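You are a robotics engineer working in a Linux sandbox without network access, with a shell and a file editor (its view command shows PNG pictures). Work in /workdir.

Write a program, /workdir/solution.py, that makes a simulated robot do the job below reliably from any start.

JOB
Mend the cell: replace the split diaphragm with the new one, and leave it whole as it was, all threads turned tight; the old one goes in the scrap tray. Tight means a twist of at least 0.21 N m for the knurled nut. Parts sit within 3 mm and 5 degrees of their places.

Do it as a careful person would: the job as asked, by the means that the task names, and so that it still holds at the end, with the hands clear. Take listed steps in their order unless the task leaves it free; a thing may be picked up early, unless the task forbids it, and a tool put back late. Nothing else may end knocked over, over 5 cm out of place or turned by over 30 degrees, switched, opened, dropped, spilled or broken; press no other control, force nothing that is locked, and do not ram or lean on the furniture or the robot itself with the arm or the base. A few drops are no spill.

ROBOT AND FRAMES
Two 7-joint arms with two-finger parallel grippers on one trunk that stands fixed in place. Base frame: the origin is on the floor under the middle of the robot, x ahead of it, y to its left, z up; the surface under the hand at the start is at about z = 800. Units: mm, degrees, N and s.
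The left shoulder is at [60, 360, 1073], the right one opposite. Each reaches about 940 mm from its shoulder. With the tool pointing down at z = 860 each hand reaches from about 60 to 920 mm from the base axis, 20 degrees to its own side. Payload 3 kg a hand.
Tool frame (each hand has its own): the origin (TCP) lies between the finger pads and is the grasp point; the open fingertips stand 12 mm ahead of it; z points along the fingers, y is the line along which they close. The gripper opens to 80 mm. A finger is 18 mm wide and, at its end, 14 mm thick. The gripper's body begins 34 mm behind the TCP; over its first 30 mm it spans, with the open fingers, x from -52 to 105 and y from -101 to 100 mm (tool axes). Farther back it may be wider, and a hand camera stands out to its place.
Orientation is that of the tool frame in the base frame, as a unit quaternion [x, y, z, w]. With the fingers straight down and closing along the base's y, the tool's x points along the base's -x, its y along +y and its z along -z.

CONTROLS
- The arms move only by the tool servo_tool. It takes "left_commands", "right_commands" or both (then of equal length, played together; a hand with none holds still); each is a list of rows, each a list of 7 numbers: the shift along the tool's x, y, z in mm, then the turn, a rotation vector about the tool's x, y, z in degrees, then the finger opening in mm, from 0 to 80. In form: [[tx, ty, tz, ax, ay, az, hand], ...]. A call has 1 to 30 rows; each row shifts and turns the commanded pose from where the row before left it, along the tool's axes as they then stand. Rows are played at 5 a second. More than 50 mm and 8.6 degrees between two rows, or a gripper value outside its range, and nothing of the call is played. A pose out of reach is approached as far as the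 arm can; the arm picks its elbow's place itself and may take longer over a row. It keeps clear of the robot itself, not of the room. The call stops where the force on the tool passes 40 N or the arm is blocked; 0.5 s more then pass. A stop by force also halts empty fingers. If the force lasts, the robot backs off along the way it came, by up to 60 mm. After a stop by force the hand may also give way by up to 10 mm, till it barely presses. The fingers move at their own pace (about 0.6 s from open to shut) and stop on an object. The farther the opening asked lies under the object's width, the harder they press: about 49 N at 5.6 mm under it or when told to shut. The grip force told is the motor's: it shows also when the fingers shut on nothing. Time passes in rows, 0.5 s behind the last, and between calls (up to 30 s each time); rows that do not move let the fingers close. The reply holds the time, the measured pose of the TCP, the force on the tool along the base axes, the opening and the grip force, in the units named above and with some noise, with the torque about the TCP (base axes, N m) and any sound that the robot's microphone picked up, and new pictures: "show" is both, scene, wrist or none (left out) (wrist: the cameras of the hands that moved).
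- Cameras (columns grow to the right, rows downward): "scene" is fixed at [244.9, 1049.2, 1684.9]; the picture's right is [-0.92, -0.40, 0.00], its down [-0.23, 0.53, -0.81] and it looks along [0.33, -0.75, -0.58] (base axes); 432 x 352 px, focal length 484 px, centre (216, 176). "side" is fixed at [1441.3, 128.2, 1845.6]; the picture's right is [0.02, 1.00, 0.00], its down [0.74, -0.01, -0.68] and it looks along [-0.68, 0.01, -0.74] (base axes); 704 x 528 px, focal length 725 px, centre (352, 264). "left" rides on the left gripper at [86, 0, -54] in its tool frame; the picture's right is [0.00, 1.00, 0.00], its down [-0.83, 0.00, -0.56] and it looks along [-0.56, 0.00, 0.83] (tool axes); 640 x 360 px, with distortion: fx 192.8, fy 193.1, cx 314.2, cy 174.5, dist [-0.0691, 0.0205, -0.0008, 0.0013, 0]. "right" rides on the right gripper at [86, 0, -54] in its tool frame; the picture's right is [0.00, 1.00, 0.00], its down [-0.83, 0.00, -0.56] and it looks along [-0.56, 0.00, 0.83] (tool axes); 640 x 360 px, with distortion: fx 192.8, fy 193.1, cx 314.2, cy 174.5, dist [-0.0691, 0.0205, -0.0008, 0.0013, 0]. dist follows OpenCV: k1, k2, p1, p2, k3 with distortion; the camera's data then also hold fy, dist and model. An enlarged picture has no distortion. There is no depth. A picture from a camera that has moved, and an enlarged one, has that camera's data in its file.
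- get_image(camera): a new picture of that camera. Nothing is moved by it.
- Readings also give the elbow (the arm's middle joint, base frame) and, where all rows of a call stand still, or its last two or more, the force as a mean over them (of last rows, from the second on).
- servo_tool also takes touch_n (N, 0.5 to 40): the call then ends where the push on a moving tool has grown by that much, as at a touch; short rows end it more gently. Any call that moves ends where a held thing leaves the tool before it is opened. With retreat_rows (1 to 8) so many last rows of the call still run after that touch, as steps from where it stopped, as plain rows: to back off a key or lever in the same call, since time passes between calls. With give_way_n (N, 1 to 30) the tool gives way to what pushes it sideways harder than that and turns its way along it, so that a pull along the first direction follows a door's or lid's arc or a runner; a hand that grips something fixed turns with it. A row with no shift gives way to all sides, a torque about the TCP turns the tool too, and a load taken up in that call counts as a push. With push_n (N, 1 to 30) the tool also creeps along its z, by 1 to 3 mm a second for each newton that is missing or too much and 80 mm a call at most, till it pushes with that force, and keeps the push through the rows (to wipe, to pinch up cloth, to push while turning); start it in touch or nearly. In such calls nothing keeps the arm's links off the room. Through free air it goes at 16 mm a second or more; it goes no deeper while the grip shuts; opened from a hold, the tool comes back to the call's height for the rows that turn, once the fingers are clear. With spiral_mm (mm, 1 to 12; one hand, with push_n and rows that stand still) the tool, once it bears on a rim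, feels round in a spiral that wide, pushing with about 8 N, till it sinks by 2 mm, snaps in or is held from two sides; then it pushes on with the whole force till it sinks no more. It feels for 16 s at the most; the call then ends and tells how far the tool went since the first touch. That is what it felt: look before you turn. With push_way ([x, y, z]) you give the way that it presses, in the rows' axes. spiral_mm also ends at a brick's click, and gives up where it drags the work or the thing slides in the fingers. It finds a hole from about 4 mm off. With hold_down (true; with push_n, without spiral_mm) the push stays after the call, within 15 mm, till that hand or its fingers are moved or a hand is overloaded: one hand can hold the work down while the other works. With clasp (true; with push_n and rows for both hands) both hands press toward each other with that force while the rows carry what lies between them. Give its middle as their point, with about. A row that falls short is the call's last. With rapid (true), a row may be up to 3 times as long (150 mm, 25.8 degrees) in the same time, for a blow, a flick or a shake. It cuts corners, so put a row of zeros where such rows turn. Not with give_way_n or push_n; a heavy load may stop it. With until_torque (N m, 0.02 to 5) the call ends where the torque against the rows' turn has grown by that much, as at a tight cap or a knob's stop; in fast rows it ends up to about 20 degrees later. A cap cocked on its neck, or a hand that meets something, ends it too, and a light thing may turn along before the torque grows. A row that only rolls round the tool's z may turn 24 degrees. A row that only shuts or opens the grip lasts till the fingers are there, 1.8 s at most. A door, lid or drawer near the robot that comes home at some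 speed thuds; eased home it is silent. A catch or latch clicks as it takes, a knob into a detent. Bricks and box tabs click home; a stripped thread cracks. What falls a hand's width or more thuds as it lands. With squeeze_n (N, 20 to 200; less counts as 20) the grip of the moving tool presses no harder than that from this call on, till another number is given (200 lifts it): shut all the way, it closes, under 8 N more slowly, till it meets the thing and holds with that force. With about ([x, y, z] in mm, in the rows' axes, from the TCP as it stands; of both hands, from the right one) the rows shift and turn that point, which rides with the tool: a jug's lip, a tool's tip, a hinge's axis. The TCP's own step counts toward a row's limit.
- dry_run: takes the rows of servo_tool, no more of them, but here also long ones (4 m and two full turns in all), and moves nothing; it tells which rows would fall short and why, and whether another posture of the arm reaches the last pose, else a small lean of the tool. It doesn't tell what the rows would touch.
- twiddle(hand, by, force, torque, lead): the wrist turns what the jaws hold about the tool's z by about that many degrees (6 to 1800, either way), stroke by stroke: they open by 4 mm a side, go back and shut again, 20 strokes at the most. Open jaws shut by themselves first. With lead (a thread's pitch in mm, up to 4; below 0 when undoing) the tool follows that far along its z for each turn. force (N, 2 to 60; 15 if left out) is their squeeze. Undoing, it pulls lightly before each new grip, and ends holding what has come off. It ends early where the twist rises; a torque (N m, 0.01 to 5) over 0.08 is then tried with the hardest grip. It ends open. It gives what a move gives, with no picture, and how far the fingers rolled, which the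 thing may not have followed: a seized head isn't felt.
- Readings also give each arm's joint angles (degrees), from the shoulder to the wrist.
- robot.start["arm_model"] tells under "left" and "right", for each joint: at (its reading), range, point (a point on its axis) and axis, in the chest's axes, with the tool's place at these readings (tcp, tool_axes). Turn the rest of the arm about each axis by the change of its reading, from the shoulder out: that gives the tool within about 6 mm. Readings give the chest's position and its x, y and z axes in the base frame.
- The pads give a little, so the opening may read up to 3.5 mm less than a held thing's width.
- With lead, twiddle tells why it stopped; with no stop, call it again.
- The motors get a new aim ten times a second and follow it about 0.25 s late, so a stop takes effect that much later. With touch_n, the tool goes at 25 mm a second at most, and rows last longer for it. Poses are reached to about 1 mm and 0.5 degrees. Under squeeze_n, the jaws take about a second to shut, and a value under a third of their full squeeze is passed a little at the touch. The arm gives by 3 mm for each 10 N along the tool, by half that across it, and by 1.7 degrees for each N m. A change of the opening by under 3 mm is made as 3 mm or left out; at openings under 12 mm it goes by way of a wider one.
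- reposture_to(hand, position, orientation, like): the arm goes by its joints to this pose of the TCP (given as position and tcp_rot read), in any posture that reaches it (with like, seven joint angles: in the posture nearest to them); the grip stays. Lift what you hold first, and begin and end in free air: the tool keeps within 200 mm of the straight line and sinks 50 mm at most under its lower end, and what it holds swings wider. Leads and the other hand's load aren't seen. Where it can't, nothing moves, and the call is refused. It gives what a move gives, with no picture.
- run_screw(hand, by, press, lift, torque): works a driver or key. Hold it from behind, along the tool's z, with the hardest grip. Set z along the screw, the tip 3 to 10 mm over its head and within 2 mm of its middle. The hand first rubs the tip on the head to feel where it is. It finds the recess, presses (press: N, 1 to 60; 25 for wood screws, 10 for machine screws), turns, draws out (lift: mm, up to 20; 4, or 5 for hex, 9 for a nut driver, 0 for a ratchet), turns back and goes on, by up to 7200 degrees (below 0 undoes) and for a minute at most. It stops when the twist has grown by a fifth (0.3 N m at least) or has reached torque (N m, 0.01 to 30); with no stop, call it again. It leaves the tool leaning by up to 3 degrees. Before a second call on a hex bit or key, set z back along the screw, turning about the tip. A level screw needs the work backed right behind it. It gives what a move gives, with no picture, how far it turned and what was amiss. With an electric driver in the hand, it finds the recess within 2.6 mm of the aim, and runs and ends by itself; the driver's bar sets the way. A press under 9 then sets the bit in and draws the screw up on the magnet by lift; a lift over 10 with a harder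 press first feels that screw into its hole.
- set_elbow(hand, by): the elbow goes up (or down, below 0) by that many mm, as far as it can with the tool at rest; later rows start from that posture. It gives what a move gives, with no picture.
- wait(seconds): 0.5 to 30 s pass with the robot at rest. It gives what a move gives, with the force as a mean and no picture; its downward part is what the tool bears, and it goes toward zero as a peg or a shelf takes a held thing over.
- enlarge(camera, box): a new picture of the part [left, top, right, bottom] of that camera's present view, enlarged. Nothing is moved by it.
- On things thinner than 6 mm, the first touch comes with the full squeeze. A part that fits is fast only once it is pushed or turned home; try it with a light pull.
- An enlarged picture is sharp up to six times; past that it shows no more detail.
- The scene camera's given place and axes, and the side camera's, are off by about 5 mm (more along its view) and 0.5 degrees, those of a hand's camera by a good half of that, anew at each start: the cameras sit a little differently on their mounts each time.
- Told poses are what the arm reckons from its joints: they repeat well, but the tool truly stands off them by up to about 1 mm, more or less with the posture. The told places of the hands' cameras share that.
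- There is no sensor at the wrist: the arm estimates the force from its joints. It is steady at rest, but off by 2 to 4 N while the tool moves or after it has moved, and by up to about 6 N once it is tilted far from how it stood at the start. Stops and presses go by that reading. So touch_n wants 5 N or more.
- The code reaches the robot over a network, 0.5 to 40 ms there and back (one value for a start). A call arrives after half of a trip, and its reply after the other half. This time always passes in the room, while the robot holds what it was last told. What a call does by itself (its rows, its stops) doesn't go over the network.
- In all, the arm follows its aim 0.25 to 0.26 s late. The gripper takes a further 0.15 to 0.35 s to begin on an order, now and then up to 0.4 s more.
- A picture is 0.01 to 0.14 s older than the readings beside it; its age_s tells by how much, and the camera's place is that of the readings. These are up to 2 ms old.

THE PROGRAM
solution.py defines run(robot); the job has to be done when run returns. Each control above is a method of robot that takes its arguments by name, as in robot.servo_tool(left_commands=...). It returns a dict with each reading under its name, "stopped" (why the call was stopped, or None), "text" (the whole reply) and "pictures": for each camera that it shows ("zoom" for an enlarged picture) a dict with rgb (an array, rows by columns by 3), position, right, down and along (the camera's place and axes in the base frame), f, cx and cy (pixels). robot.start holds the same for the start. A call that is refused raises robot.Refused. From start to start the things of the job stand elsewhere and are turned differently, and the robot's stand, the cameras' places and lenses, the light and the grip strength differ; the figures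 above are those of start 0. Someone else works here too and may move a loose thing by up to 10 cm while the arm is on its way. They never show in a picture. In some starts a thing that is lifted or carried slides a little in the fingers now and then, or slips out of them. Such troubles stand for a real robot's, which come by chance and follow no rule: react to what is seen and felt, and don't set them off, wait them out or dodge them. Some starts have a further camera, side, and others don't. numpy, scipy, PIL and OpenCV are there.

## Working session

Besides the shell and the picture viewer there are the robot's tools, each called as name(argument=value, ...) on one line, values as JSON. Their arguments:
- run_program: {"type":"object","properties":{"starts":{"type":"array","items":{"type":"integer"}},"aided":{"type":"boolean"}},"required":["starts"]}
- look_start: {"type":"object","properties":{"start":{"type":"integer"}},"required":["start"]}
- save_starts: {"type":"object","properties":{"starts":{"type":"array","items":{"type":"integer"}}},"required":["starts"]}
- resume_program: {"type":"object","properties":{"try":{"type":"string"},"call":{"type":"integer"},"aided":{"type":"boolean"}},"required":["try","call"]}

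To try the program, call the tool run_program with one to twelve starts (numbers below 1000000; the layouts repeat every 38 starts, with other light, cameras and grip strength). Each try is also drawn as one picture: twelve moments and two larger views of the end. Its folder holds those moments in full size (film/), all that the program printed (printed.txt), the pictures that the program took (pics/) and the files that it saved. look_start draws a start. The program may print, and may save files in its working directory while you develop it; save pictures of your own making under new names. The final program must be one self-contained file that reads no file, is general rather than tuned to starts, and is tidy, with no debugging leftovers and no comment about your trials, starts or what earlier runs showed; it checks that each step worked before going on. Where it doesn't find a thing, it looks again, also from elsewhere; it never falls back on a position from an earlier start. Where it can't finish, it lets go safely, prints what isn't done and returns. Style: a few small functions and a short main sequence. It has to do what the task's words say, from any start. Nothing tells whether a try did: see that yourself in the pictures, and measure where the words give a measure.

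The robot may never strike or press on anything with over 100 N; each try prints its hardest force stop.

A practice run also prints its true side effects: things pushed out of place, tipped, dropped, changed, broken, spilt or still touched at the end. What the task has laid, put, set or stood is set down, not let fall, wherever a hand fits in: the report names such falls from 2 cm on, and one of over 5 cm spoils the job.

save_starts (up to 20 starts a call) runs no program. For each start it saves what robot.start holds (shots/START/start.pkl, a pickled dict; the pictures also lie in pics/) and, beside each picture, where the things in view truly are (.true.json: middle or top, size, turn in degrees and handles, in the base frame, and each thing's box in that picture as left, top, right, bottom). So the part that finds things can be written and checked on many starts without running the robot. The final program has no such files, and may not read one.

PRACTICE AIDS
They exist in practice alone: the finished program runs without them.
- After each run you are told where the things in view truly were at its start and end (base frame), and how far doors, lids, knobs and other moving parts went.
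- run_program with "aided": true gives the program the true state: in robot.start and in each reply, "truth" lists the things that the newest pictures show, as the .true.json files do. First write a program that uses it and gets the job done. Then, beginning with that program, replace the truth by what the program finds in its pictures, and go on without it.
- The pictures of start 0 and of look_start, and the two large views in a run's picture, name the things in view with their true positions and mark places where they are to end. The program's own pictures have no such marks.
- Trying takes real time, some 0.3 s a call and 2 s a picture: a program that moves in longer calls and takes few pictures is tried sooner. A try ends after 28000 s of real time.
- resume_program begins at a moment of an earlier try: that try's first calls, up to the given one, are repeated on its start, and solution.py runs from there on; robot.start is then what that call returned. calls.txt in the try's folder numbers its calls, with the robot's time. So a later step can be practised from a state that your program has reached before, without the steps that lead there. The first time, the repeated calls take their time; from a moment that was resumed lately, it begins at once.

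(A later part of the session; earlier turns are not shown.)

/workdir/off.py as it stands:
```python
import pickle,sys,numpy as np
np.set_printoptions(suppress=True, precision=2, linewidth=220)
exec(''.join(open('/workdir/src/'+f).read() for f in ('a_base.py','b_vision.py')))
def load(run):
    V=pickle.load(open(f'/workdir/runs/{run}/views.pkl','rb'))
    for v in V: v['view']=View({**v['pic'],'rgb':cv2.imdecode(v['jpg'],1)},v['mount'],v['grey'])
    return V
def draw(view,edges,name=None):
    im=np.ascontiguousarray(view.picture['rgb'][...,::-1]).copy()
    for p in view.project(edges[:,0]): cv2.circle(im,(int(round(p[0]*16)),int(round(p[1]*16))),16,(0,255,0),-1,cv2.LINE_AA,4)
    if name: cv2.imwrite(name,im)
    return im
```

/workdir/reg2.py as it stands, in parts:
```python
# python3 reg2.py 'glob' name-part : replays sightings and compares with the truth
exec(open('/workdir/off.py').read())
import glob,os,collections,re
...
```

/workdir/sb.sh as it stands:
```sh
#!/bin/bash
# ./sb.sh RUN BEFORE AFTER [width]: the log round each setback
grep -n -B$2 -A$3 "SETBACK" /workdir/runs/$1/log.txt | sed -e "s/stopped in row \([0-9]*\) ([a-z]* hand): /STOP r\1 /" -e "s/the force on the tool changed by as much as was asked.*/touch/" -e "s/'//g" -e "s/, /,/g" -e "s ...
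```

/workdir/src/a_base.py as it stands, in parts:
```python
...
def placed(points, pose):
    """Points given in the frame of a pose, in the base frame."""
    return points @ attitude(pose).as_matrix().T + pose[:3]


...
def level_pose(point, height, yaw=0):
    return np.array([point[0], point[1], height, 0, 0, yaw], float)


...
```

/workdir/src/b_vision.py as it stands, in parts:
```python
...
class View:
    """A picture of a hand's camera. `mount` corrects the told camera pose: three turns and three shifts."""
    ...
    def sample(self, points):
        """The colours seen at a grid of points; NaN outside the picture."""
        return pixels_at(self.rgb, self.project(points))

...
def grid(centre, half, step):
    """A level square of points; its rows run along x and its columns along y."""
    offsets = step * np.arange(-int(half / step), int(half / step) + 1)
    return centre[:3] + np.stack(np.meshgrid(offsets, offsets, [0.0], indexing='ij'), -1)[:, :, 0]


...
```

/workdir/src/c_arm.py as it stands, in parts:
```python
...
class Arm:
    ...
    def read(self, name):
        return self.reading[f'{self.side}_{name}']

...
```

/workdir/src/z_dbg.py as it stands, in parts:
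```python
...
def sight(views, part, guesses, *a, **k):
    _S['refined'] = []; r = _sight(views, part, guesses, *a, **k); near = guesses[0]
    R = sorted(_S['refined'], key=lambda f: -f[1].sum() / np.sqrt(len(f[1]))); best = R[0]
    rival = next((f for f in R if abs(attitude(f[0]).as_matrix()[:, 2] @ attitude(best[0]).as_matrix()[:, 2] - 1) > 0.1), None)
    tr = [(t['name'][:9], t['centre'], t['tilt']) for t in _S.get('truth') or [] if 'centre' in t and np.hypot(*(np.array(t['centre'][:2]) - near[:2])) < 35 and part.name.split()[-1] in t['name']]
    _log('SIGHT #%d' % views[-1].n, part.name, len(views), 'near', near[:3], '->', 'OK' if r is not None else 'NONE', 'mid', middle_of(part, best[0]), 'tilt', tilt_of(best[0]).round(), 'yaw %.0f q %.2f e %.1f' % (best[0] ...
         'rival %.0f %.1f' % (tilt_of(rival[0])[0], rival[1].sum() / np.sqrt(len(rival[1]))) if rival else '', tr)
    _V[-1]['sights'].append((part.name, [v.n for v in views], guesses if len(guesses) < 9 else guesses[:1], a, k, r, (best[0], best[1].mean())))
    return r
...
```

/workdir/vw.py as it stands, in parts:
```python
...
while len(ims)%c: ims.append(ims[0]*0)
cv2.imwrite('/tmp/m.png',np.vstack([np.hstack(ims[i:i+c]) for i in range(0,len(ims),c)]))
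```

run_program(starts=[0,13,23,8,12,30,7,25], aided=true)

```text
start 0: the program ran to its end; ended at 1179 s after 379 calls; force stops 0; side effects: none; picture: runs/022_start0/film.png
truly, at the start (base frame, mm): new diaphragm middle [762.0, 31.0, 805.0], turned 168.0 degrees; clamp flange middle [742.0, 154.0, 869.0], turned -93.0 degrees; knurled nut middle [783.0, 152.0, 876.0], turned -93.0 degrees; knurled nut middle [700.0, 109.0, 876.0], turned -93.0 degrees; knurled nut middle [705.0, 203.0, 876.0], turned -93.0 degrees; split diaphragm middle [729.0, 155.0, 852.0], turned -93.0 degrees; scrap tray top [590.0, -39.0, 803.0], turned 157.0 degrees; scrap tray middle [590.0, -39.0, 815.0], turned 157.0 degrees
truly, at the end (base frame, mm): new diaphragm middle [762.0, 31.0, 805.0], turned 168.0 degrees; clamp flange middle [742.0, 154.0, 869.0], turned -93.0 degrees; knurled nut middle [603.0, 266.0, 810.0], turned -110.0 degrees; knurled nut middle [700.0, 109.0, 876.0], turned -93.0 degrees; knurled nut middle [705.0, 203.0, 876.0], turned -93.0 degrees; split diaphragm middle [729.0, 155.0, 852.0], turned -93.0 degrees; scrap tray top [590.0, -39.0, 803.0], turned 157.0 degrees
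truly, parts that move: intake bench right drawer slides from 0 (shut) to 360 (open) mm: 0 at the start, 0 to 0 on the way, 0 at the end
A try to get it failed: the right arm fell short.
A try to get it failed: the nut is nowhere to be seen.
A try to get it failed: the right arm fell short.
A try to get it failed: the right arm fell short.
A try to get it failed: the right arm fell short.
A try to get it failed: the right arm fell short.
A try to get it failed: the right arm fell short.
A try to take the hands away failed: the right arm fell short.
A try to take the hands away failed: the right arm fell short.
A try to take the hands away failed: the right arm fell short.
A try to take the hands away failed: the right arm fell short.
A try to take the hands away failed: the right arm fell short.
A try to take the hands away failed: the right arm fell short.
A try to take the hands away failed: the right arm fell short.
Not done: get it, and all steps after it.

start 13: the program ran to its end; ended at 252 s after 115 calls; force stops 0; side effects: none; picture: runs/022_start13/film.png
truly, at the start (base frame, mm): new diaphragm middle [828.0, -98.0, 805.0], turned 167.0 degrees; clamp flange middle [711.0, 103.0, 869.0], turned -91.0 degrees; knurled nut middle [752.0, 103.0, 876.0], turned -91.0 degrees; knurled nut middle [670.0, 57.0, 876.0], turned -91.0 degrees; knurled nut middle [671.0, 150.0, 876.0], turned -91.0 degrees; split diaphragm middle [698.0, 103.0, 852.0], turned -91.0 degrees; scrap tray top [579.0, -166.0, 803.0], turned -179.0 degrees; scrap tray middle [579.0, -166.0, 815.0], turned -179.0 degrees
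truly, at the end (base frame, mm): new diaphragm middle [828.0, -98.0, 805.0], turned 167.0 degrees; clamp flange middle [711.0, 103.0, 869.0], turned -91.0 degrees; knurled nut middle [493.0, 229.0, 813.0], turned -129.0 degrees; knurled nut middle [670.0, 57.0, 876.0], turned -91.0 degrees; knurled nut middle [671.0, 150.0, 876.0], turned -91.0 degrees; split diaphragm middle [698.0, 103.0, 852.0], turned -91.0 degrees; scrap tray top [579.0, -166.0, 803.0], turned -179.0 degrees; retest tray middle [619.0, -541.0, 817.0], turned -93.0 degrees
A try to get it failed: the right arm fell short.
A try to get it failed: the right arm fell short.
A try to get it failed: the right arm fell short.
A try to get it failed: the right arm fell short.
A try to get it failed: the right arm fell short.
A try to get it failed: the right arm fell short.
A try to get it failed: the right arm fell short.
Not done: get it, and all steps after it.

start 23: the program ran to its end; ended at 2396 s after 727 calls; force stops 6, the hardest at 194 N; side effects: burst nut on the floor; picture: runs/022_start23/film.png
truly, at the start (base frame, mm): new diaphragm middle [691.0, 99.0, 805.0], turned 112.0 degrees; clamp flange middle [636.0, 226.0, 869.0], turned -85.0 degrees; knurled nut middle [677.0, 230.0, 876.0], turned -85.0 degrees; knurled nut middle [601.0, 176.0, 876.0], turned -85.0 degrees; knurled nut middle [592.0, 269.0, 876.0], turned -85.0 degrees; split diaphragm middle [623.0, 225.0, 852.0], turned -85.0 degrees; scrap tray top [529.0, -51.0, 803.0], turned 7.0 degrees; scrap tray middle [529.0, -51.0, 815.0], turned 7.0 degrees; retest tray middle [615.0, -424.0, 817.0], turned -87.0 degrees
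truly, at the end (base frame, mm): 
A try to get it failed: the right arm was stopped on its way.
A try to get it failed: the right arm was stopped on its way.
A try to get it failed: the right arm was stopped on its way.
A try to get it failed: the nut is nowhere to be seen.
A try to get it failed: the right arm was stopped on its way.
A try to get it failed: the right arm was stopped on its way.
A try to get it failed: the right arm was stopped on its way.
Not done: get it, and all steps after it.

start 8: the program ran to its end; ended at 3297 s after 977 calls; force stops 1, the hardest at 57 N; side effects: parcel was pushed out of place; picture: runs/022_start8/film.png
truly, at the start (base frame, mm): new diaphragm middle [760.0, 81.0, 805.0], turned 66.0 degrees; clamp flange middle [655.0, 111.0, 869.0], turned -90.0 degrees; knurled nut middle [695.0, 111.0, 876.0], turned -90.0 degrees; knurled nut middle [614.0, 64.0, 876.0], turned -90.0 degrees; knurled nut middle [615.0, 158.0, 876.0], turned -90.0 degrees; split diaphragm middle [641.0, 111.0, 852.0], turned -90.0 degrees; scrap tray top [620.0, -219.0, 803.0], turned -90.0 degrees; scrap tray middle [620.0, -219.0, 815.0], turned -90.0 degrees; retest tray middle [569.0, -534.0, 817.0], turned -92.0 degrees; lab balance tare button middle [790.0, -585.0, 861.0], slid to -0.0 (shut 0.0, open 2.0); balance pan middle [910.0, -525.0, 893.0], turned -90.0 degrees; leaflet middle [926.0, 10.0, 933.0], turned -90.0 degrees
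truly, at the end (base frame, mm): new diaphragm middle [760.0, 81.0, 805.0], turned 66.0 degrees; clamp flange middle [655.0, 111.0, 869.0], turned -90.0 degrees; knurled nut middle [609.0, 240.0, 810.0], turned -80.0 degrees; knurled nut middle [614.0, 64.0, 876.0], turned -90.0 degrees; knurled nut middle [615.0, 158.0, 876.0], turned -90.0 degrees; split diaphragm middle [641.0, 111.0, 852.0], turned -90.0 degrees; scrap tray top [620.0, -219.0, 803.0], turned -90.0 degrees; retest tray middle [569.0, -534.0, 817.0], turned -92.0 degrees
truly, parts that move: lab balance tare button slides from 0 (shut) to 2 (open) mm: -0 at the start, -0 to -0 on the way, -0 at the end; lab balance side door slides from 0 (shut) to 108 (open) mm: 0 at the start, 0 to 0 on the way, 0 at the end; intake bench right drawer slides from 0 (shut) to 360 (open) mm: 0 at the start, 0 to 0 on the way, 0 at the end
A try to get it failed: the nut slipped out of the fingers.
A try to get it failed: the left arm was stopped on its way.
A try to get it failed: the nut is nowhere to be seen.
A try to get it failed: the nut is nowhere to be seen.
A try to get it failed: the nut is nowhere to be seen.
A try to get it failed: the nut is nowhere to be seen.
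A try to get it failed: the nut is nowhere to be seen.
A try to get it failed: the nut is nowhere to be seen.
Not done: get it, and all steps after it.

start 12: the program ran to its end; ended at 1038 s after 525 calls; force stops 0; side effects: none; picture: runs/022_start12/film.png
truly, at the start (base frame, mm): new diaphragm middle [667.0, -98.0, 805.0], turned 60.0 degrees; clamp flange middle [645.0, 67.0, 869.0], turned -87.0 degrees; knurled nut middle [686.0, 69.0, 876.0], turned -87.0 degrees; knurled nut middle [607.0, 18.0, 876.0], turned -87.0 degrees; knurled nut middle [603.0, 112.0, 876.0], turned -87.0 degrees; split diaphragm middle [632.0, 66.0, 852.0], turned -87.0 degrees; scrap tray top [506.0, -115.0, 803.0], turned 64.0 degrees; scrap tray middle [506.0, -115.0, 815.0], turned 64.0 degrees; leaflet middle [832.0, 136.0, 933.0], turned -87.0 degrees
truly, at the end (base frame, mm): new diaphragm middle [632.0, 66.0, 860.0], turned 149.0 degrees; clamp flange middle [605.0, 397.0, 810.0], turned 36.0 degrees; knurled nut middle [572.0, 216.0, 810.0], turned -100.0 degrees; knurled nut middle [639.0, 229.0, 810.0], turned -149.0 degrees; knurled nut middle [590.0, 287.0, 810.0], turned -114.0 degrees; split diaphragm middle [506.0, -116.0, 809.0], turned -119.0 degrees; scrap tray top [506.0, -116.0, 803.0], turned 64.0 degrees; retest tray middle [590.0, -581.0, 817.0], turned -89.0 degrees
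A try to get it failed: the flange has moved.
The cell is mended.

start 30: the program ran to its end; ended at 432 s after 208 calls; force stops 0; side effects: none; picture: runs/022_start30/film.png
truly, at the start (base frame, mm): new diaphragm middle [607.0, 58.0, 805.0], turned 33.0 degrees; clamp flange middle [738.0, 80.0, 869.0], turned -96.0 degrees; knurled nut middle [779.0, 76.0, 876.0], turned -96.0 degrees; knurled nut middle [693.0, 39.0, 876.0], turned -96.0 degrees; knurled nut middle [704.0, 131.0, 876.0], turned -96.0 degrees; split diaphragm middle [725.0, 82.0, 852.0], turned -96.0 degrees; scrap tray top [668.0, -244.0, 803.0], turned -96.0 degrees; scrap tray middle [668.0, -244.0, 815.0], turned -96.0 degrees
truly, at the end (base frame, mm): new diaphragm middle [607.0, 58.0, 805.0], turned 33.0 degrees; clamp flange middle [738.0, 80.0, 869.0], turned -96.0 degrees; knurled nut middle [676.0, 61.0, 858.0], turned -108.0 degrees; knurled nut middle [693.0, 39.0, 876.0], turned -96.0 degrees; knurled nut middle [704.0, 131.0, 876.0], turned -96.0 degrees; split diaphragm middle [725.0, 82.0, 852.0], turned -96.0 degrees; scrap tray top [668.0, -244.0, 803.0], turned -96.0 degrees; retest tray middle [583.0, -551.0, 817.0], turned -98.0 degrees
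A try to get it failed: the nut is not where it was expected.
A try to get it failed: something is in the way of the nut.
A try to get it failed: something is in the way of the nut.
A try to get it failed: something is in the way of the nut.
A try to get it failed: something is in the way of the nut.
A try to get it failed: something is in the way of the nut.
A try to get it failed: something is in the way of the nut.
A try to get it failed: something is in the way of the nut.
Not done: get it, and all steps after it.

start 7: the program ran to its end; ended at 2662 s after 1162 calls; force stops 0; side effects: none; picture: runs/022_start7/film.png
truly, at the start (base frame, mm): new diaphragm middle [864.0, 149.0, 805.0], turned 16.0 degrees; clamp flange middle [796.0, 294.0, 869.0], turned -83.0 degrees; knurled nut middle [836.0, 299.0, 876.0], turned -83.0 degrees; knurled nut middle [761.0, 243.0, 876.0], turned -83.0 degrees; knurled nut middle [750.0, 336.0, 876.0], turned -83.0 degrees; split diaphragm middle [782.0, 293.0, 852.0], turned -83.0 degrees; scrap tray top [692.0, 34.0, 803.0], turned -20.0 degrees; scrap tray middle [692.0, 34.0, 815.0], turned -20.0 degrees
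truly, at the end (base frame, mm): 
A try to get it failed: the flange is nowhere to be seen.
A try to get it failed: the flange is nowhere to be seen.
A try to get it failed: the flange is nowhere to be seen.
A try to get it failed: the flange is nowhere to be seen.
A try to get it failed: the flange is nowhere to be seen.
A try to get it failed: the flange is nowhere to be seen.
A try to get it failed: the flange is nowhere to be seen.
Not done: get it, and all steps after it.

start 25: the program ran to its end; ended at 2407 s after 749 calls; force stops 0; side effects: none; picture: runs/022_start25/film.png
truly, at the start (base frame, mm): new diaphragm middle [541.0, -110.0, 805.0], turned -116.0 degrees; clamp flange middle [704.0, 174.0, 869.0], turned -92.0 degrees; knurled nut middle [744.0, 173.0, 876.0], turned -92.0 degrees; knurled nut middle [662.0, 129.0, 876.0], turned -92.0 degrees; knurled nut middle [665.0, 222.0, 876.0], turned -92.0 degrees; split diaphragm middle [690.0, 175.0, 852.0], turned -92.0 degrees; scrap tray top [687.0, -49.0, 803.0], turned 54.0 degrees; scrap tray middle [687.0, -49.0, 815.0], turned 54.0 degrees; leaflet middle [937.0, 161.0, 933.0], turned -102.0 degrees
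truly, at the end (base frame, mm): new diaphragm middle [541.0, -110.0, 805.0], turned -116.0 degrees; clamp flange middle [704.0, 174.0, 869.0], turned -92.0 degrees; knurled nut middle [596.0, 274.0, 810.0], turned 35.0 degrees; knurled nut middle [662.0, 129.0, 876.0], turned -92.0 degrees; knurled nut middle [665.0, 222.0, 876.0], turned -92.0 degrees; scrap tray top [687.0, -49.0, 803.0], turned 54.0 degrees; retest tray middle [597.0, -467.0, 817.0], turned -94.0 degrees
truly, parts that move: lab balance tare button slides from 0 (shut) to 2 (open) mm: -0 at the start, -0 to -0 on the way, -0 at the end
A try to get it failed: the right arm fell short.
A try to get it failed: the right arm fell short.
A try to get it failed: the right arm fell short.
A try to get it failed: the right arm fell short.
A try to get it failed: the right arm fell short.
A try to get it failed: the right arm fell short.
A try to get it failed: the right arm fell short.
Not done: get it, and all steps after it.
```

```bash
cd /workdir && cat > ev.sh <<'E'
#!/bin/bash
# ./ev.sh RUN FROM N [w]: the events of a log
grep -nE "TRUTH|LIKELY|DROP|SIGHT|SETBACK|BACK|FELT|reposture|=====" /workdir/runs/$1/log.txt | awk -F: -v f=${2:-0} '$1>=f' | head -${3:-40} | sed -e "s/array//g" -e "s/'[a-z ]*', //g" -e "s/\([0-9]\)\.[0-9]* *\([],  ]\)/\1\2/g; s/  */ /g" -e "s/, /,/g" -e "s/\[ /[/g; s/ \]/]/g" -e "s/[()]//g" | cut -c1-${4:-170}
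E
chmod +x ev.sh; sed -i 's/ q %.2f e %.1f/ q%.0f%% e%.0f/; s/best\[0\]\[5\], best\[1\].mean(),/best[0][5], 100 * best[1].mean(),/' src/z_dbg.py
sed -i 's#| sed -e "s/array//g"#| sed -e "s/ q 0\\.\\([0-9]*\\)/ q\\1%/" -e "s/array//g"#' ev.sh
./ev.sh 022_start23 75 42; grep -n "force on the tool\|blocked" runs/022_start23/log.txt | grep -v "as was asked" | cut -c1-420
```

```text
75: 146 ===== drop nut 0 call 74
77: 150 DROP nut at [-110 16 928]
79: 151 ===== get it call 76
83: 156 TRUTH [[482,245,812],59,[601,176,876],0,[592,269,876],0]
84: 156 LIKELY #80 nut [[476,244,810],[635,134,810],[587,158,865]]
87: 162 SIGHT #84 nut 2 near [476 244 816] -> OK mid [482 245 812] tilt [59 121] yaw 117 q79% e 12 rival 11 5 [[482,245,812],59]
91: 184 SIGHT #88 nut 1 near [487 238 817] -> OK mid [482 245 812] tilt [59 121] yaw 117 q84% e 10 [[482,245,812],59]
107: 218 TRUTH [[360,-81,813],90,[601,176,876],0,[592,269,876],0]
108: 218 LIKELY #104 nut [[356,-77,810],[192,-93,810],[554,233,865]]
112: 225 SIGHT #109 nut 2 near [356 -77 816] -> OK mid [360 -79 813] tilt [90 -91] yaw -95 q81% e 12 rival 107 5 [[360,-81,813],90]
116: 248 #113 reposture_to r p [380,-503,1129] F [1,-0,-1] T [-0,0,-0] j [-25,-38,0,145,0,73,-24]
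119: 254 SIGHT #116 nut 1 near [360 -69 813] -> OK mid [360 -79 812] tilt [90 -91] yaw -95 q82% e 8 [[360,-81,813],90]
135: 286 TRUTH [[364,-80,810],0,[601,176,876],0,[592,269,876],0]
136: 286 LIKELY #132 nut [[365,-78,810],[176,-120,810],[554,235,865]]
141: 294 SIGHT #138 nut 2 near [365 -78 816] -> OK mid [364 -79 810] tilt [1 71] yaw 298 q91% e 14 rival 27 7 [[364,-80,810],0]
145: 309 SIGHT #142 nut 1 near [364 -79 820] -> OK mid [364 -79 809] tilt [0 15] yaw 298 q91% e 9 [[364,-80,810],0]
153: 325 SIGHT #150 nut 1 near [593 375 855] -> OK mid [591 375 846] tilt [0 -118] yaw -40 q80% e 9 [[592,376,846],0]
154: 325 BACK nut True [-0 0 2 0 0 -0]
155: 325 ===== drop nut 1 call 150
157: 328 DROP nut at [-36 -6 932]
159: 330 ===== get it call 152
163: 335 TRUTH []
164: 335 LIKELY #156 nut [[604,150,865],[633,130,810],[619,274,865]]
167: 340 SIGHT #160 nut 2 near [604 150 871] -> OK mid [602 172 874] tilt [20 -62] yaw 299 q52% e 8 rival 159 5 []
170: 356 SIGHT #164 nut 2 near [633 130 816] -> NONE mid [617 122 818] tilt [75 -76] yaw 289 q20% e 3 rival 93 3 []
173: 372 SIGHT #168 nut 2 near [619 274 871] -> NONE mid [596 273 877] tilt [40 46] yaw 44 q43% e 7 rival 158 4 []
175: 386 TRUTH []
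176: 386 LIKELY #170 nut [[559,247,865],[538,291,810],[783,-79,810]]
179: 392 SIGHT #174 nut 2 near [559 247 871] -> NONE mid [567 250 873] tilt [54 -167] yaw 194 q26% e 4 rival 130 3 []
182: 407 SIGHT #178 nut 2 near [538 291 816] -> NONE mid [546 292 806] tilt [151 132] yaw 149 q29% e 5 rival 9 5 []
187: 430 SIGHT #184 nut 2 near [783 -79 816] -> NONE mid [796 -97 829] tilt [28 -31] yaw -31 q04% e 0 rival 109 0 []
190: 450 TRUTH []
191: 450 LIKELY #187 nut [[915,490,810],[643,150,810],[672,228,865]]
195: 459 SIGHT #192 nut 2 near [915 490 816] -> NONE mid [931 490 804] tilt [67 105] yaw 116 q17% e 2 rival 123 2 []
199: 477 SIGHT #197 nut 2 near [643 150 816] -> NONE mid [650 159 819] tilt [72 -72] yaw 289 q19% e 3 rival 121 3 []
202: 493 SIGHT #201 nut 2 near [672 228 871] -> OK mid [676 230 856] tilt [3 -44] yaw 269 q61% e 9 rival 178 5 []
204: 507 TRUTH []
205: 507 LIKELY #203 nut [[976,61,810],[609,250,865],[961,-230,810]]
208: 514 SIGHT #207 nut 2 near [976 61 816] -> NONE mid [973 60 806] tilt [106 -94] yaw 262 q22% e 3 rival 52 3 []
211: 534 SIGHT #211 nut 2 near [609 250 871] -> OK mid [593 265 875] tilt [20 -65] yaw 299 q59% e 9 rival 157 5 []
214: 554 SETBACK the right arm was stopped on its way
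219: 562 TRUTH []
213: 554.1   #213 r 22 {} p [810.7, -245.7, 1095.8] F [-3.4, 1.2, 0.9] T [-0.13, -0.28, 0.02] o 79.6 0.0 j [6, 42, 5, 53, -4, 82, -42] stopped in row 19 (right hand): the force on the tool passed its limit at 60 N (the readin ['stops so far: 1, the hardest at 60 N']
268: 774.8   #274 r 22 {} p [808.7, -254.6, 1104.7] F [-1.5, 0.8, 0.8] T [-0.23, -0.25, 0.08] o 80.0 0.1 j [6, 46, 4, 45, -3, 90, -44] stopped in row 19 (right hand): the force on the tool passed its limit at 84 N (the readin ['stops so far: 2, the hardest at 84 N']
349:1105.6   #365 r 22 {} p [808.1, -244.9, 1095.1] F [-3.2, 1.6, 0.6] T [-0.25, -0.19, -0.02] o 79.6 0.0 j [7, 45, 4, 48, -3, 87, -44] stopped in row 19 (right hand): the force on the tool passed its limit at 88 N (the readin ['stops so far: 3, the hardest at 88 N']
520:1787.2   #557 r 22 {} p [809.3, -245.5, 1094.5] F [-3.4, 2.9, 0.2] T [-0.43, -0.3, -0.09] o 79.6 0.1 j [7, 42, 4, 54, -3, 82, -43] stopped in row 19 (right hand): the force on the tool passed its limit at 52 N (the readin ['stops so far: 4, the hardest at 88 N']
578:2011.5   #621 r 22 {} p [808.0, -252.0, 1102.3] F [-1.6, 1.9, 1.3] T [-0.39, -0.21, 0.21] o 79.6 0.0 j [14, 45, -13, 47, 9, 88, -48] stopped in row 19 (right hand): the force on the tool passed its limit at 71 N (the readin ['stops so far: 5, the hardest at 88 N']
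672:2391.2   #726 r 10 {'rapid': True} p [798.3, -215.5, 942.1] F [0.9, 0.2, 1.7] T [-0.23, 0.1, 0.1] o 80.0 0.0 j [11, 45, 0, 70, 0, 65, -7] stopped in row 7 (right hand): the force on the tool passed its limit at 194 N (the readin ['stops so far: 6, the hardest at 194 N']
```

```bash
cd /workdir && cat > /tmp/mat.py <<'E'
exec(open('/workdir/off.py').read())
import glob
ims=[]
for run in ('022_start23','022_start8','022_start7','022_start25'):
    cell=pickle.load(open(sorted(glob.glob(f'runs/{run}/state_*.pkl'))[0],'rb'))['bench']['cell']
    pts=placed(grid(np.zeros(3),800,2.5),level_pose(cell,800,cell[5]))[80:-130]
    S=[]
    for v in pickle.load(open(f'runs/{run}/views.pkl','rb')):
        if v['near'] is None and len(S)<16:
            rgb=cv2.imdecode(v['jpg'],1).astype(np.float32); rgb[325:]=np.nan; rgb[225:,130:250]=np.nan; rgb[225:,375:500]=np.nan
            S.append(View({**v['pic'],'rgb':rgb},v['mount'],v['grey']).sample(pts))
    im=np.nan_to_num(np.nanmedian(S,0)).astype(np.uint8)[::-1,::-1,::-1].copy()
    for y in range(-700,701,100): cv2.putText(im,str(y//100),(int(320-y/2.5)-6,12),0,.4,(0,255,255),1); 
    for x in range(-600,401,100):
        cv2.putText(im,str(x//100),(0,int(190-x/2.5)+4),0,.4,(0,255,255),1)
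        for y in range(-700,701,100): cv2.circle(im,(int(320-y/2.5),int(190-x/2.5)),1,(0,255,0),-1)
    ims.append(im)
cv2.imwrite('/tmp/m.png',np.vstack([np.hstack(ims[:2]),np.hstack(ims[2:])]))
E
python3 /tmp/mat.py 2>&1 | grep -v Warn; python3 - <<'E'
import json,glob,numpy as np
np.set_printoptions(suppress=True,precision=0)
from collections import defaultdict
A=defaultdict(list)
for st in range(38):
    T={}
    for f in glob.glob(f'/workdir/shots/{st}/pics/*.true.json'):
        for t in json.load(open(f))['things']:
            if 'centre' in t: T[t['name']]=t
    if 'split diaphragm' not in T: continue
    c=T['split diaphragm']; a=np.radians(c['yaw']+90); R=np.array([[np.cos(a),np.sin(a)],[-np.sin(a),np.cos(a)]])
    for n,t in T.items(): A[n].append(np.r_[R@(np.array(t['centre'][:2])-c['centre'][:2]),t['centre'][2],t.get('size',[0,0,0])])
    A['robot'].append(np.r_[R@-np.array(c['centre'][:2]),0,0,0,0])
for n,a in A.items(): a=np.array(a); print(n,len(a),a.min(0)[:3],a.max(0)[:3],a[0,3:])
E
```

```text
  im=np.nan_to_num(np.nanmedian(S,0)).astype(np.uint8)[::-1,::-1,::-1].copy()
new diaphragm 37 [-183. -290.  805.] [133.  93. 805.] [54. 54. 11.]
clamp flange 37 [ 13.  -1. 869.] [ 14.   1. 869.] [121. 108.  21.]
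knurled nut 37 [-28.  46. 876.] [-26.  48. 876.] [28. 27. 20.]
split diaphragm 37 [  0.   0. 852.] [  0.   0. 852.] [54. 54. 11.]
scrap tray 36 [-135. -331.  815.] [  69. -171.  815.] [110. 130.  30.]
robot 37 [-812. -203.    0.] [-624.   47.    0.] [0. 0. 0.]
leaflet 5 [ 203. -101.  933.] [285. 102. 933.] [420. 193. 265.]
retest tray 7 [ -72. -646.  817.] [ -64. -644.  817.] [240. 180.  35.]
lab balance tare button 2 [ 149. -696.  861.] [ 154. -695.  861.] [0. 0. 0.]
balance pan 1 [ 269. -636.  893.] [ 269. -636.  893.] [90. 90. 16.]
```

View /tmp/m.png

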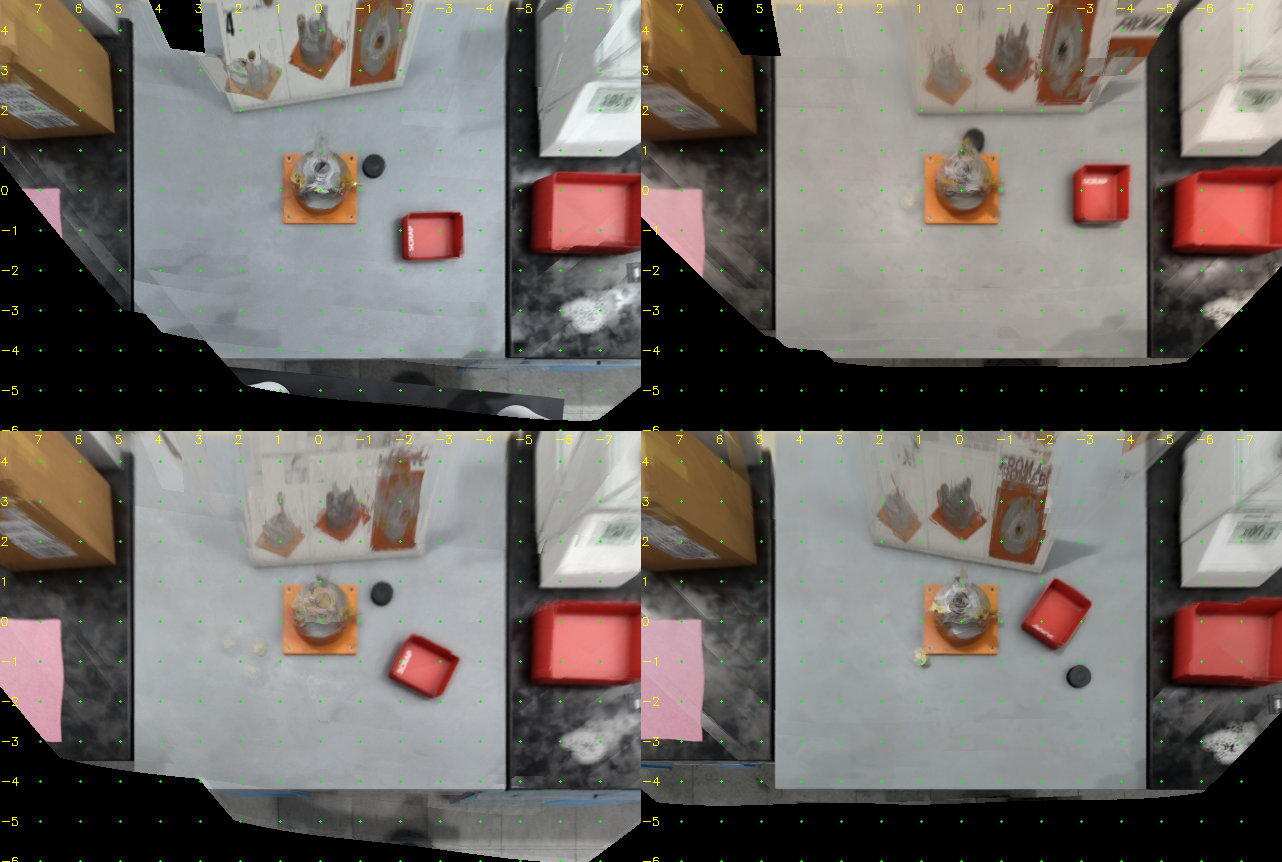

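View /workdir/start0/pics/000_side.png

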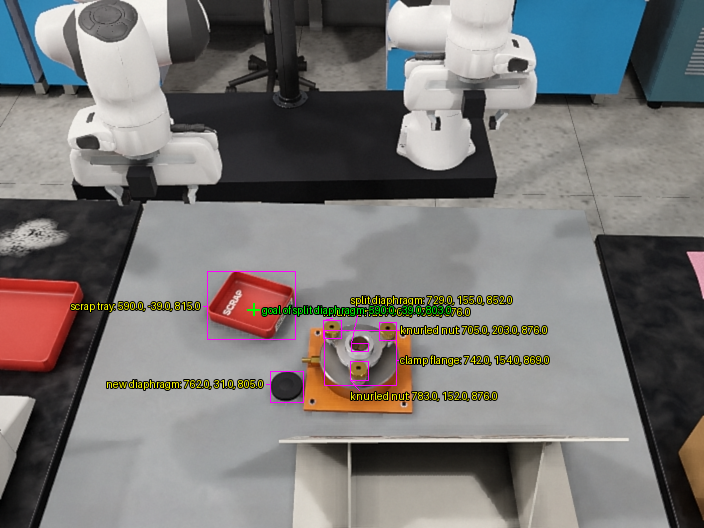

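```bash
cd /workdir && for s in 0 13 25; do echo == $s; ./sb.sh 022_start$s 5 0 330 | head -6; done; echo; ./sb.sh 022_start0 3 0 330 | tail -9
```

```text
== 0
149- 433.1 #156 l 10 {rapid: True} p [558.3,48.0,940.8] F [-0.3,-1.9,-0.1] o 80.0 0.1 j [-9,22,43,117,-20,49,-31] 
150- 433.1 SIGHT #157 nut 2 near [558.4 48.01 816. ] -> NONE mid [553.4 27.61 818.71] tilt [123. -25.] yaw 336 q 0.28 e 5.4 rival 62 4.0 []
151- 444.7 #158 set_elbow l p [558.3,47.9,940.9] F [-0.6,-2.0,-0.2] j [2,19,31,118,-13,47,-36]
152- 449.6 #159 l 22 {} p [381.3,504.1,1129.1] F [-1.3,-1.0,0.4] o 80.0 0.0 j [-28,-38,3,145,2,72,-26] 
153- 454.9 #160 r 30 {} p [300.3,287.8,1132.3] F [1.2,-0.2,-1.4] o 80.0 0.1 j [48,28,30,74,-14,81,-36] [right hand out of reach,approached as far as the arm can: row 23 (row 23: the arm would meet the other arm; short by 18.0 mm and 3.0 degrees)]
154: 454.9 SETBACK the right arm fell short
== 13
111- 218.0 #103 l 12 {} p [490.5,232.7,940.3] F [0.8,1.1,1.5] o 79.8 0.0 j [23,-5,-7,146,-1,39,46] 
112- 220.7 #105 l 11 {rapid: True} p [489.9,232.6,940.8] F [0.4,0.8,0.5] o 79.8 0.1 j [26,-5,-10,146,-2,39,-44] 
113- 220.7 SIGHT #106 nut 2 near [490.03 232.21 816. ] -> OK mid [493.01 229.09 813.63] tilt [ 90. -39.] yaw 323 q 0.79 e 13.5 rival 155 6.9 [(knurled n,[493.0,229.0,813.0],90)]
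114- 234.8 #107 l 17 {} p [380.0,503.1,1131.2] F [1.5,0.9,1.6] o 79.8 0.0 j [0,-40,-20,145,-13,75,-11] 
115- 239.7 #108 r 30 {} p [478.0,199.7,1133.3] F [1.0,-0.4,-1.0] o 80.0 0.0 j [62,38,5,60,-45,100,-68] [right hand out of reach,approached as far as the arm can: row 21 (row 21: the arm would meet the other arm; short by 37.0 mm and 7.0 degrees)]
116: 239.7 SETBACK the right arm fell short
== 25
218- 568.5 TRUTH [(knurled n,[596.0,274.0,810.0],0),(knurled n,[662.0,129.0,876.0],0),(knurled n,[665.0,222.0,876.0],0)]
219- 568.5 LIKELY #217 nut [array([264.62,288.05,810. ]),array([614.12,262.55,810. ]),array([611.12,114.05,810. ])]
220- 571.4 #218 l 6 {} p [379.8,503.7,1130.7] F [0.1,1.4,0.7] o 79.9 0.0 j [-29,-38,4,145,3,73,-27] 
221- 572.8 #219 set_elbow r p [380.2,-504.7,1130.2] F [-0.3,1.3,2.9] j [-16,-38,-7,145,-4,73,-20]
222- 577.9 #220 r 30 {} p [269.0,277.4,1127.2] F [0.3,-0.4,2.1] o 79.9 0.1 j [40,26,41,81,-17,79,-34] [right hand out of reach,approached as far as the arm can: row 23 (row 23: the arm would meet the other arm; short by 11.0 mm and 2.0 degrees)]
223: 577.9 SETBACK the right arm fell short

339:1169.3 SETBACK the right arm fell short
340-1170.0 #367 l 1 {} p [380.0,503.2,1130.2] F [-1.0,-3.0,-0.1] o 80.0 0.0 j [-14,-38,-8,145,-5,73,-19] 
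341-1170.8 #368 r 1 {} p [307.6,344.1,1010.3] F [-0.3,-0.1,0.1] o 80.0 0.0 j [62,41,12,68,-8,72,49] 
342-1171.5 #369 r 30 {} p [307.6,344.1,1010.3] F [-0.3,-0.3,0.3] o 80.0 0.1 j [62,41,12,68,-8,72,49] [right hand out of reach,approached as far as the arm can: row 1 (row 1: the arm would meet the other arm; short by 30.0 mm and 0.0 degrees)]
343:1171.5 SETBACK the right arm fell short
344-1172.2 #370 l 1 {} p [380.0,503.2,1130.2] F [-1.0,-3.0,-0.2] o 80.0 0.0 j [-14,-38,-8,145,-5,73,-19] 
345-1172.9 #371 r 1 {} p [307.6,344.1,1010.3] F [-0.3,-0.4,0.3] o 80.0 0.0 j [62,41,12,68,-8,72,49] 
346-1173.6 #372 r 30 {} p [307.6,344.1,1010.3] F [-0.2,-0.3,0.1] o 80.0 0.0 j [62,41,12,68,-8,72,49] [right hand out of reach,approached as far as the arm can: row 1 (row 1: the arm would meet the other arm; short by 30.0 mm and 0.0 degrees)]
347:1173.6 SETBACK the right arm fell short
```

```bash
cd /workdir && echo == 8; ./ev.sh 022_start8 70 30; echo == 25;  ./ev.sh 022_start25 70 16; echo == 0;  ./ev.sh 022_start0 70 24
```

```text
== 8
70: 141 ===== get it call 71
72: 143 SETBACK the nut slipped out of the fingers
76: 148 TRUTH [[417,391,813],90,[614,64,876],0,[615,158,876],0]
77: 148 LIKELY #76 nut [[416,385,810],[955,-214,810],[643,115,865]]
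80: 155 SIGHT #80 nut 2 near [416 385 816] -> OK mid [416 390 812] tilt [90 -112] yaw 258 q71% e 12 rival 149 5 [[417,391,813],90]
83: 171 SIGHT #83 nut 1 near [420 399 812] -> OK mid [417 390 811] tilt [89 -112] yaw 258 q82% e 8 [[417,391,813],90]
97: 198 TRUTH [[455,-20,810],0,[614,64,876],0,[615,158,876],0]
98: 198 LIKELY #97 nut [[454,-18,810],[211,-114,810],[652,35,810]]
103: 206 SIGHT #103 nut 2 near [454 -18 816] -> OK mid [454 -19 810] tilt [0 -179] yaw 61 q92% e 14 rival 28 7 [[455,-20,810],0]
107: 220 SIGHT #107 nut 1 near [454 -19 820] -> OK mid [454 -19 810] tilt [0 80] yaw 61 q88% e 9 [[455,-20,810],0]
115: 234 SIGHT #115 nut 1 near [581 261 855] -> OK mid [580 262 844] tilt [0 55] yaw -22 q83% e 9 [[580,262,844],0]
116: 234 BACK nut True [-0 0 3 -0 -0 -0]
117: 234 ===== drop nut 0 call 115
119: 238 DROP nut at [-82 -62 932]
121: 239 ===== get it call 117
125: 244 TRUTH [[545,35,810],0,[614,64,876],0,[615,158,876],0]
126: 244 LIKELY #121 nut [[543,35,810],[647,35,810],[609,38,865]]
129: 250 SIGHT #125 nut 2 near [543 35 816] -> OK mid [544 35 810] tilt [0 159] yaw 210 q89% e 13 rival 26 5 [[545,35,810],0]
132: 265 SIGHT #128 nut 1 near [544 35 820] -> OK mid [544 35 810] tilt [0 -112] yaw 210 q88% e 9 [[545,35,810],0]
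139: 278 SIGHT #135 nut 1 near [581 261 855] -> OK mid [581 260 844] tilt [0 80] yaw -23 q85% e 9 [[582,261,844],0]
140: 278 BACK nut True [-0 0 3 -0 -0 0]
141: 278 ===== drop nut 1 call 135
143: 281 DROP nut at [-35 76 917]
145: 283 ===== get it call 137
149: 288 TRUTH [[339,269,812],59,[614,64,876],0,[615,158,876],0]
150: 288 LIKELY #141 nut [[643,15,810],[607,42,865],[641,164,865]]
153: 294 SIGHT #145 nut 2 near [643 15 816] -> NONE mid [628 30 805] tilt [84 -107] yaw 249 q18% e 3 rival 74 3 []
157: 311 SIGHT #150 nut 2 near [607 42 871] -> OK mid [613 64 876] tilt [0 86] yaw 228 q87% e 13 rival 35 6 [[614,64,876],0]
160: 327 SIGHT #154 nut 2 near [641 164 871] -> NONE mid [618 161 879] tilt [40 36] yaw 28 q47% e 7 rival 14 6 [[615,158,876],0]
162: 341 TRUTH [[339,269,812],59,[614,64,876],0,[615,158,876],0]
== 25
70: 144 ===== get it call 71
72: 148 SIGHT #73 nut 1 near [600 324 855] -> OK mid [600 325 844] tilt [0 133] yaw -10 q84% e 9 [[600,325,845],0]
73: 148 BACK nut True [-0 0 0 -0 -0 0]
74: 148 ===== drop nut 0 call 73
76: 152 DROP nut at [-142 -57 908]
78: 154 ===== get it call 75
82: 159 TRUTH [[526,105,810],0,[662,129,876],0,[665,222,876],0]
83: 159 LIKELY #79 nut [[526,106,810],[696,99,810],[631,205,865]]
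86: 164 SIGHT #83 nut 2 near [526 106 816] -> OK mid [526 105 809] tilt [0 113] yaw 142 q91% e 14 rival 28 7 [[526,105,810],0]
89: 179 SIGHT #86 nut 1 near [526 105 819] -> OK mid [525 105 810] tilt [0 71] yaw 142 q82% e 9 [[526,105,810],0]
96: 191 SIGHT #93 nut 1 near [600 324 855] -> OK mid [599 324 844] tilt [1 -83] yaw -9 q93% e 10 [[600,325,845],1]
97: 191 BACK nut True [-0 0 3 0 0 -0]
98: 191 ===== drop nut 1 call 93
100: 194 DROP nut at [-31 29 907]
102: 196 ===== get it call 95
106: 201 TRUTH [[485,387,812],59,[662,129,876],0,[665,222,876],0]
== 0
70: 142 ===== get it call 71
72: 147 SIGHT #73 nut 1 near [638 304 855] -> OK mid [637 304 844] tilt [0 26] yaw -11 q83% e 9 [[638,305,844],0]
73: 147 BACK nut True [0 0 0 -0 0 0]
74: 147 ===== drop nut 0 call 73
76: 149 DROP nut at [-101 94 920]
78: 151 ===== get it call 75
82: 155 TRUTH [[603,266,810],0,[700,109,876],0,[705,203,876],0]
83: 155 LIKELY #79 nut [[603,265,810],[738,60,810],[690,90,865]]
86: 161 SIGHT #83 nut 2 near [603 265 816] -> OK mid [602 265 809] tilt [0 -158] yaw 248 q91% e 14 rival 28 7 [[603,266,810],0]
89: 178 SIGHT #87 nut 2 near [738 60 816] -> NONE mid [750 67 805] tilt [107 -83] yaw 275 q24% e 4 rival 91 3 []
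92: 193 SIGHT #91 nut 2 near [690 90 871] -> OK mid [699 109 876] tilt [0 58] yaw 188 q86% e 13 rival 26 6 [[700,109,876],0]
94: 206 TRUTH [[603,266,810],0,[700,109,876],0,[705,203,876],0]
95: 206 LIKELY #93 nut [[646,84,810],[375,624,810],[730,157,865]]
98: 213 SIGHT #97 nut 2 near [646 84 816] -> NONE mid [649 83 803] tilt [92 170] yaw 170 q25% e 4 rival 28 4 []
101: 231 SIGHT #101 nut 2 near [375 624 816] -> NONE mid [381 643 818] tilt [72 165] yaw 168 q21% e 3 rival 107 2 []
104: 248 SIGHT #105 nut 2 near [730 157 871] -> NONE mid [729 153 876] tilt [34 -4] yaw 348 q47% e 7 rival 59 6 []
107: 262 TRUTH [[603,266,810],0,[700,109,876],0,[705,203,876],0]
108: 262 LIKELY #108 nut [[711,90,865],[727,196,865],[790,76,810]]
111: 268 SIGHT #112 nut 2 near [711 90 871] -> OK mid [699 109 876] tilt [0 50] yaw 308 q85% e 13 rival 156 5 [[700,109,876],0]
115: 284 SIGHT #117 nut 2 near [727 196 871] -> OK mid [704 202 876] tilt [0 -163] yaw 8 q87% e 13 rival 27 6 [[705,203,876],0]
118: 299 SIGHT #121 nut 2 near [790 76 816] -> NONE mid [796 72 804] tilt [153 124] yaw 128 q24% e 4 rival 152 4 []
120: 314 TRUTH [[603,266,810],0,[700,109,876],0,[705,203,876],0]
121: 314 LIKELY #123 nut [[966,628,810],[798,231,810],[660,238,810]]
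124: 321 SIGHT #127 nut 2 near [966 628 816] -> NONE mid [961 607 805] tilt [99 94] yaw 102 q26% e 4 rival 59 3 []
```

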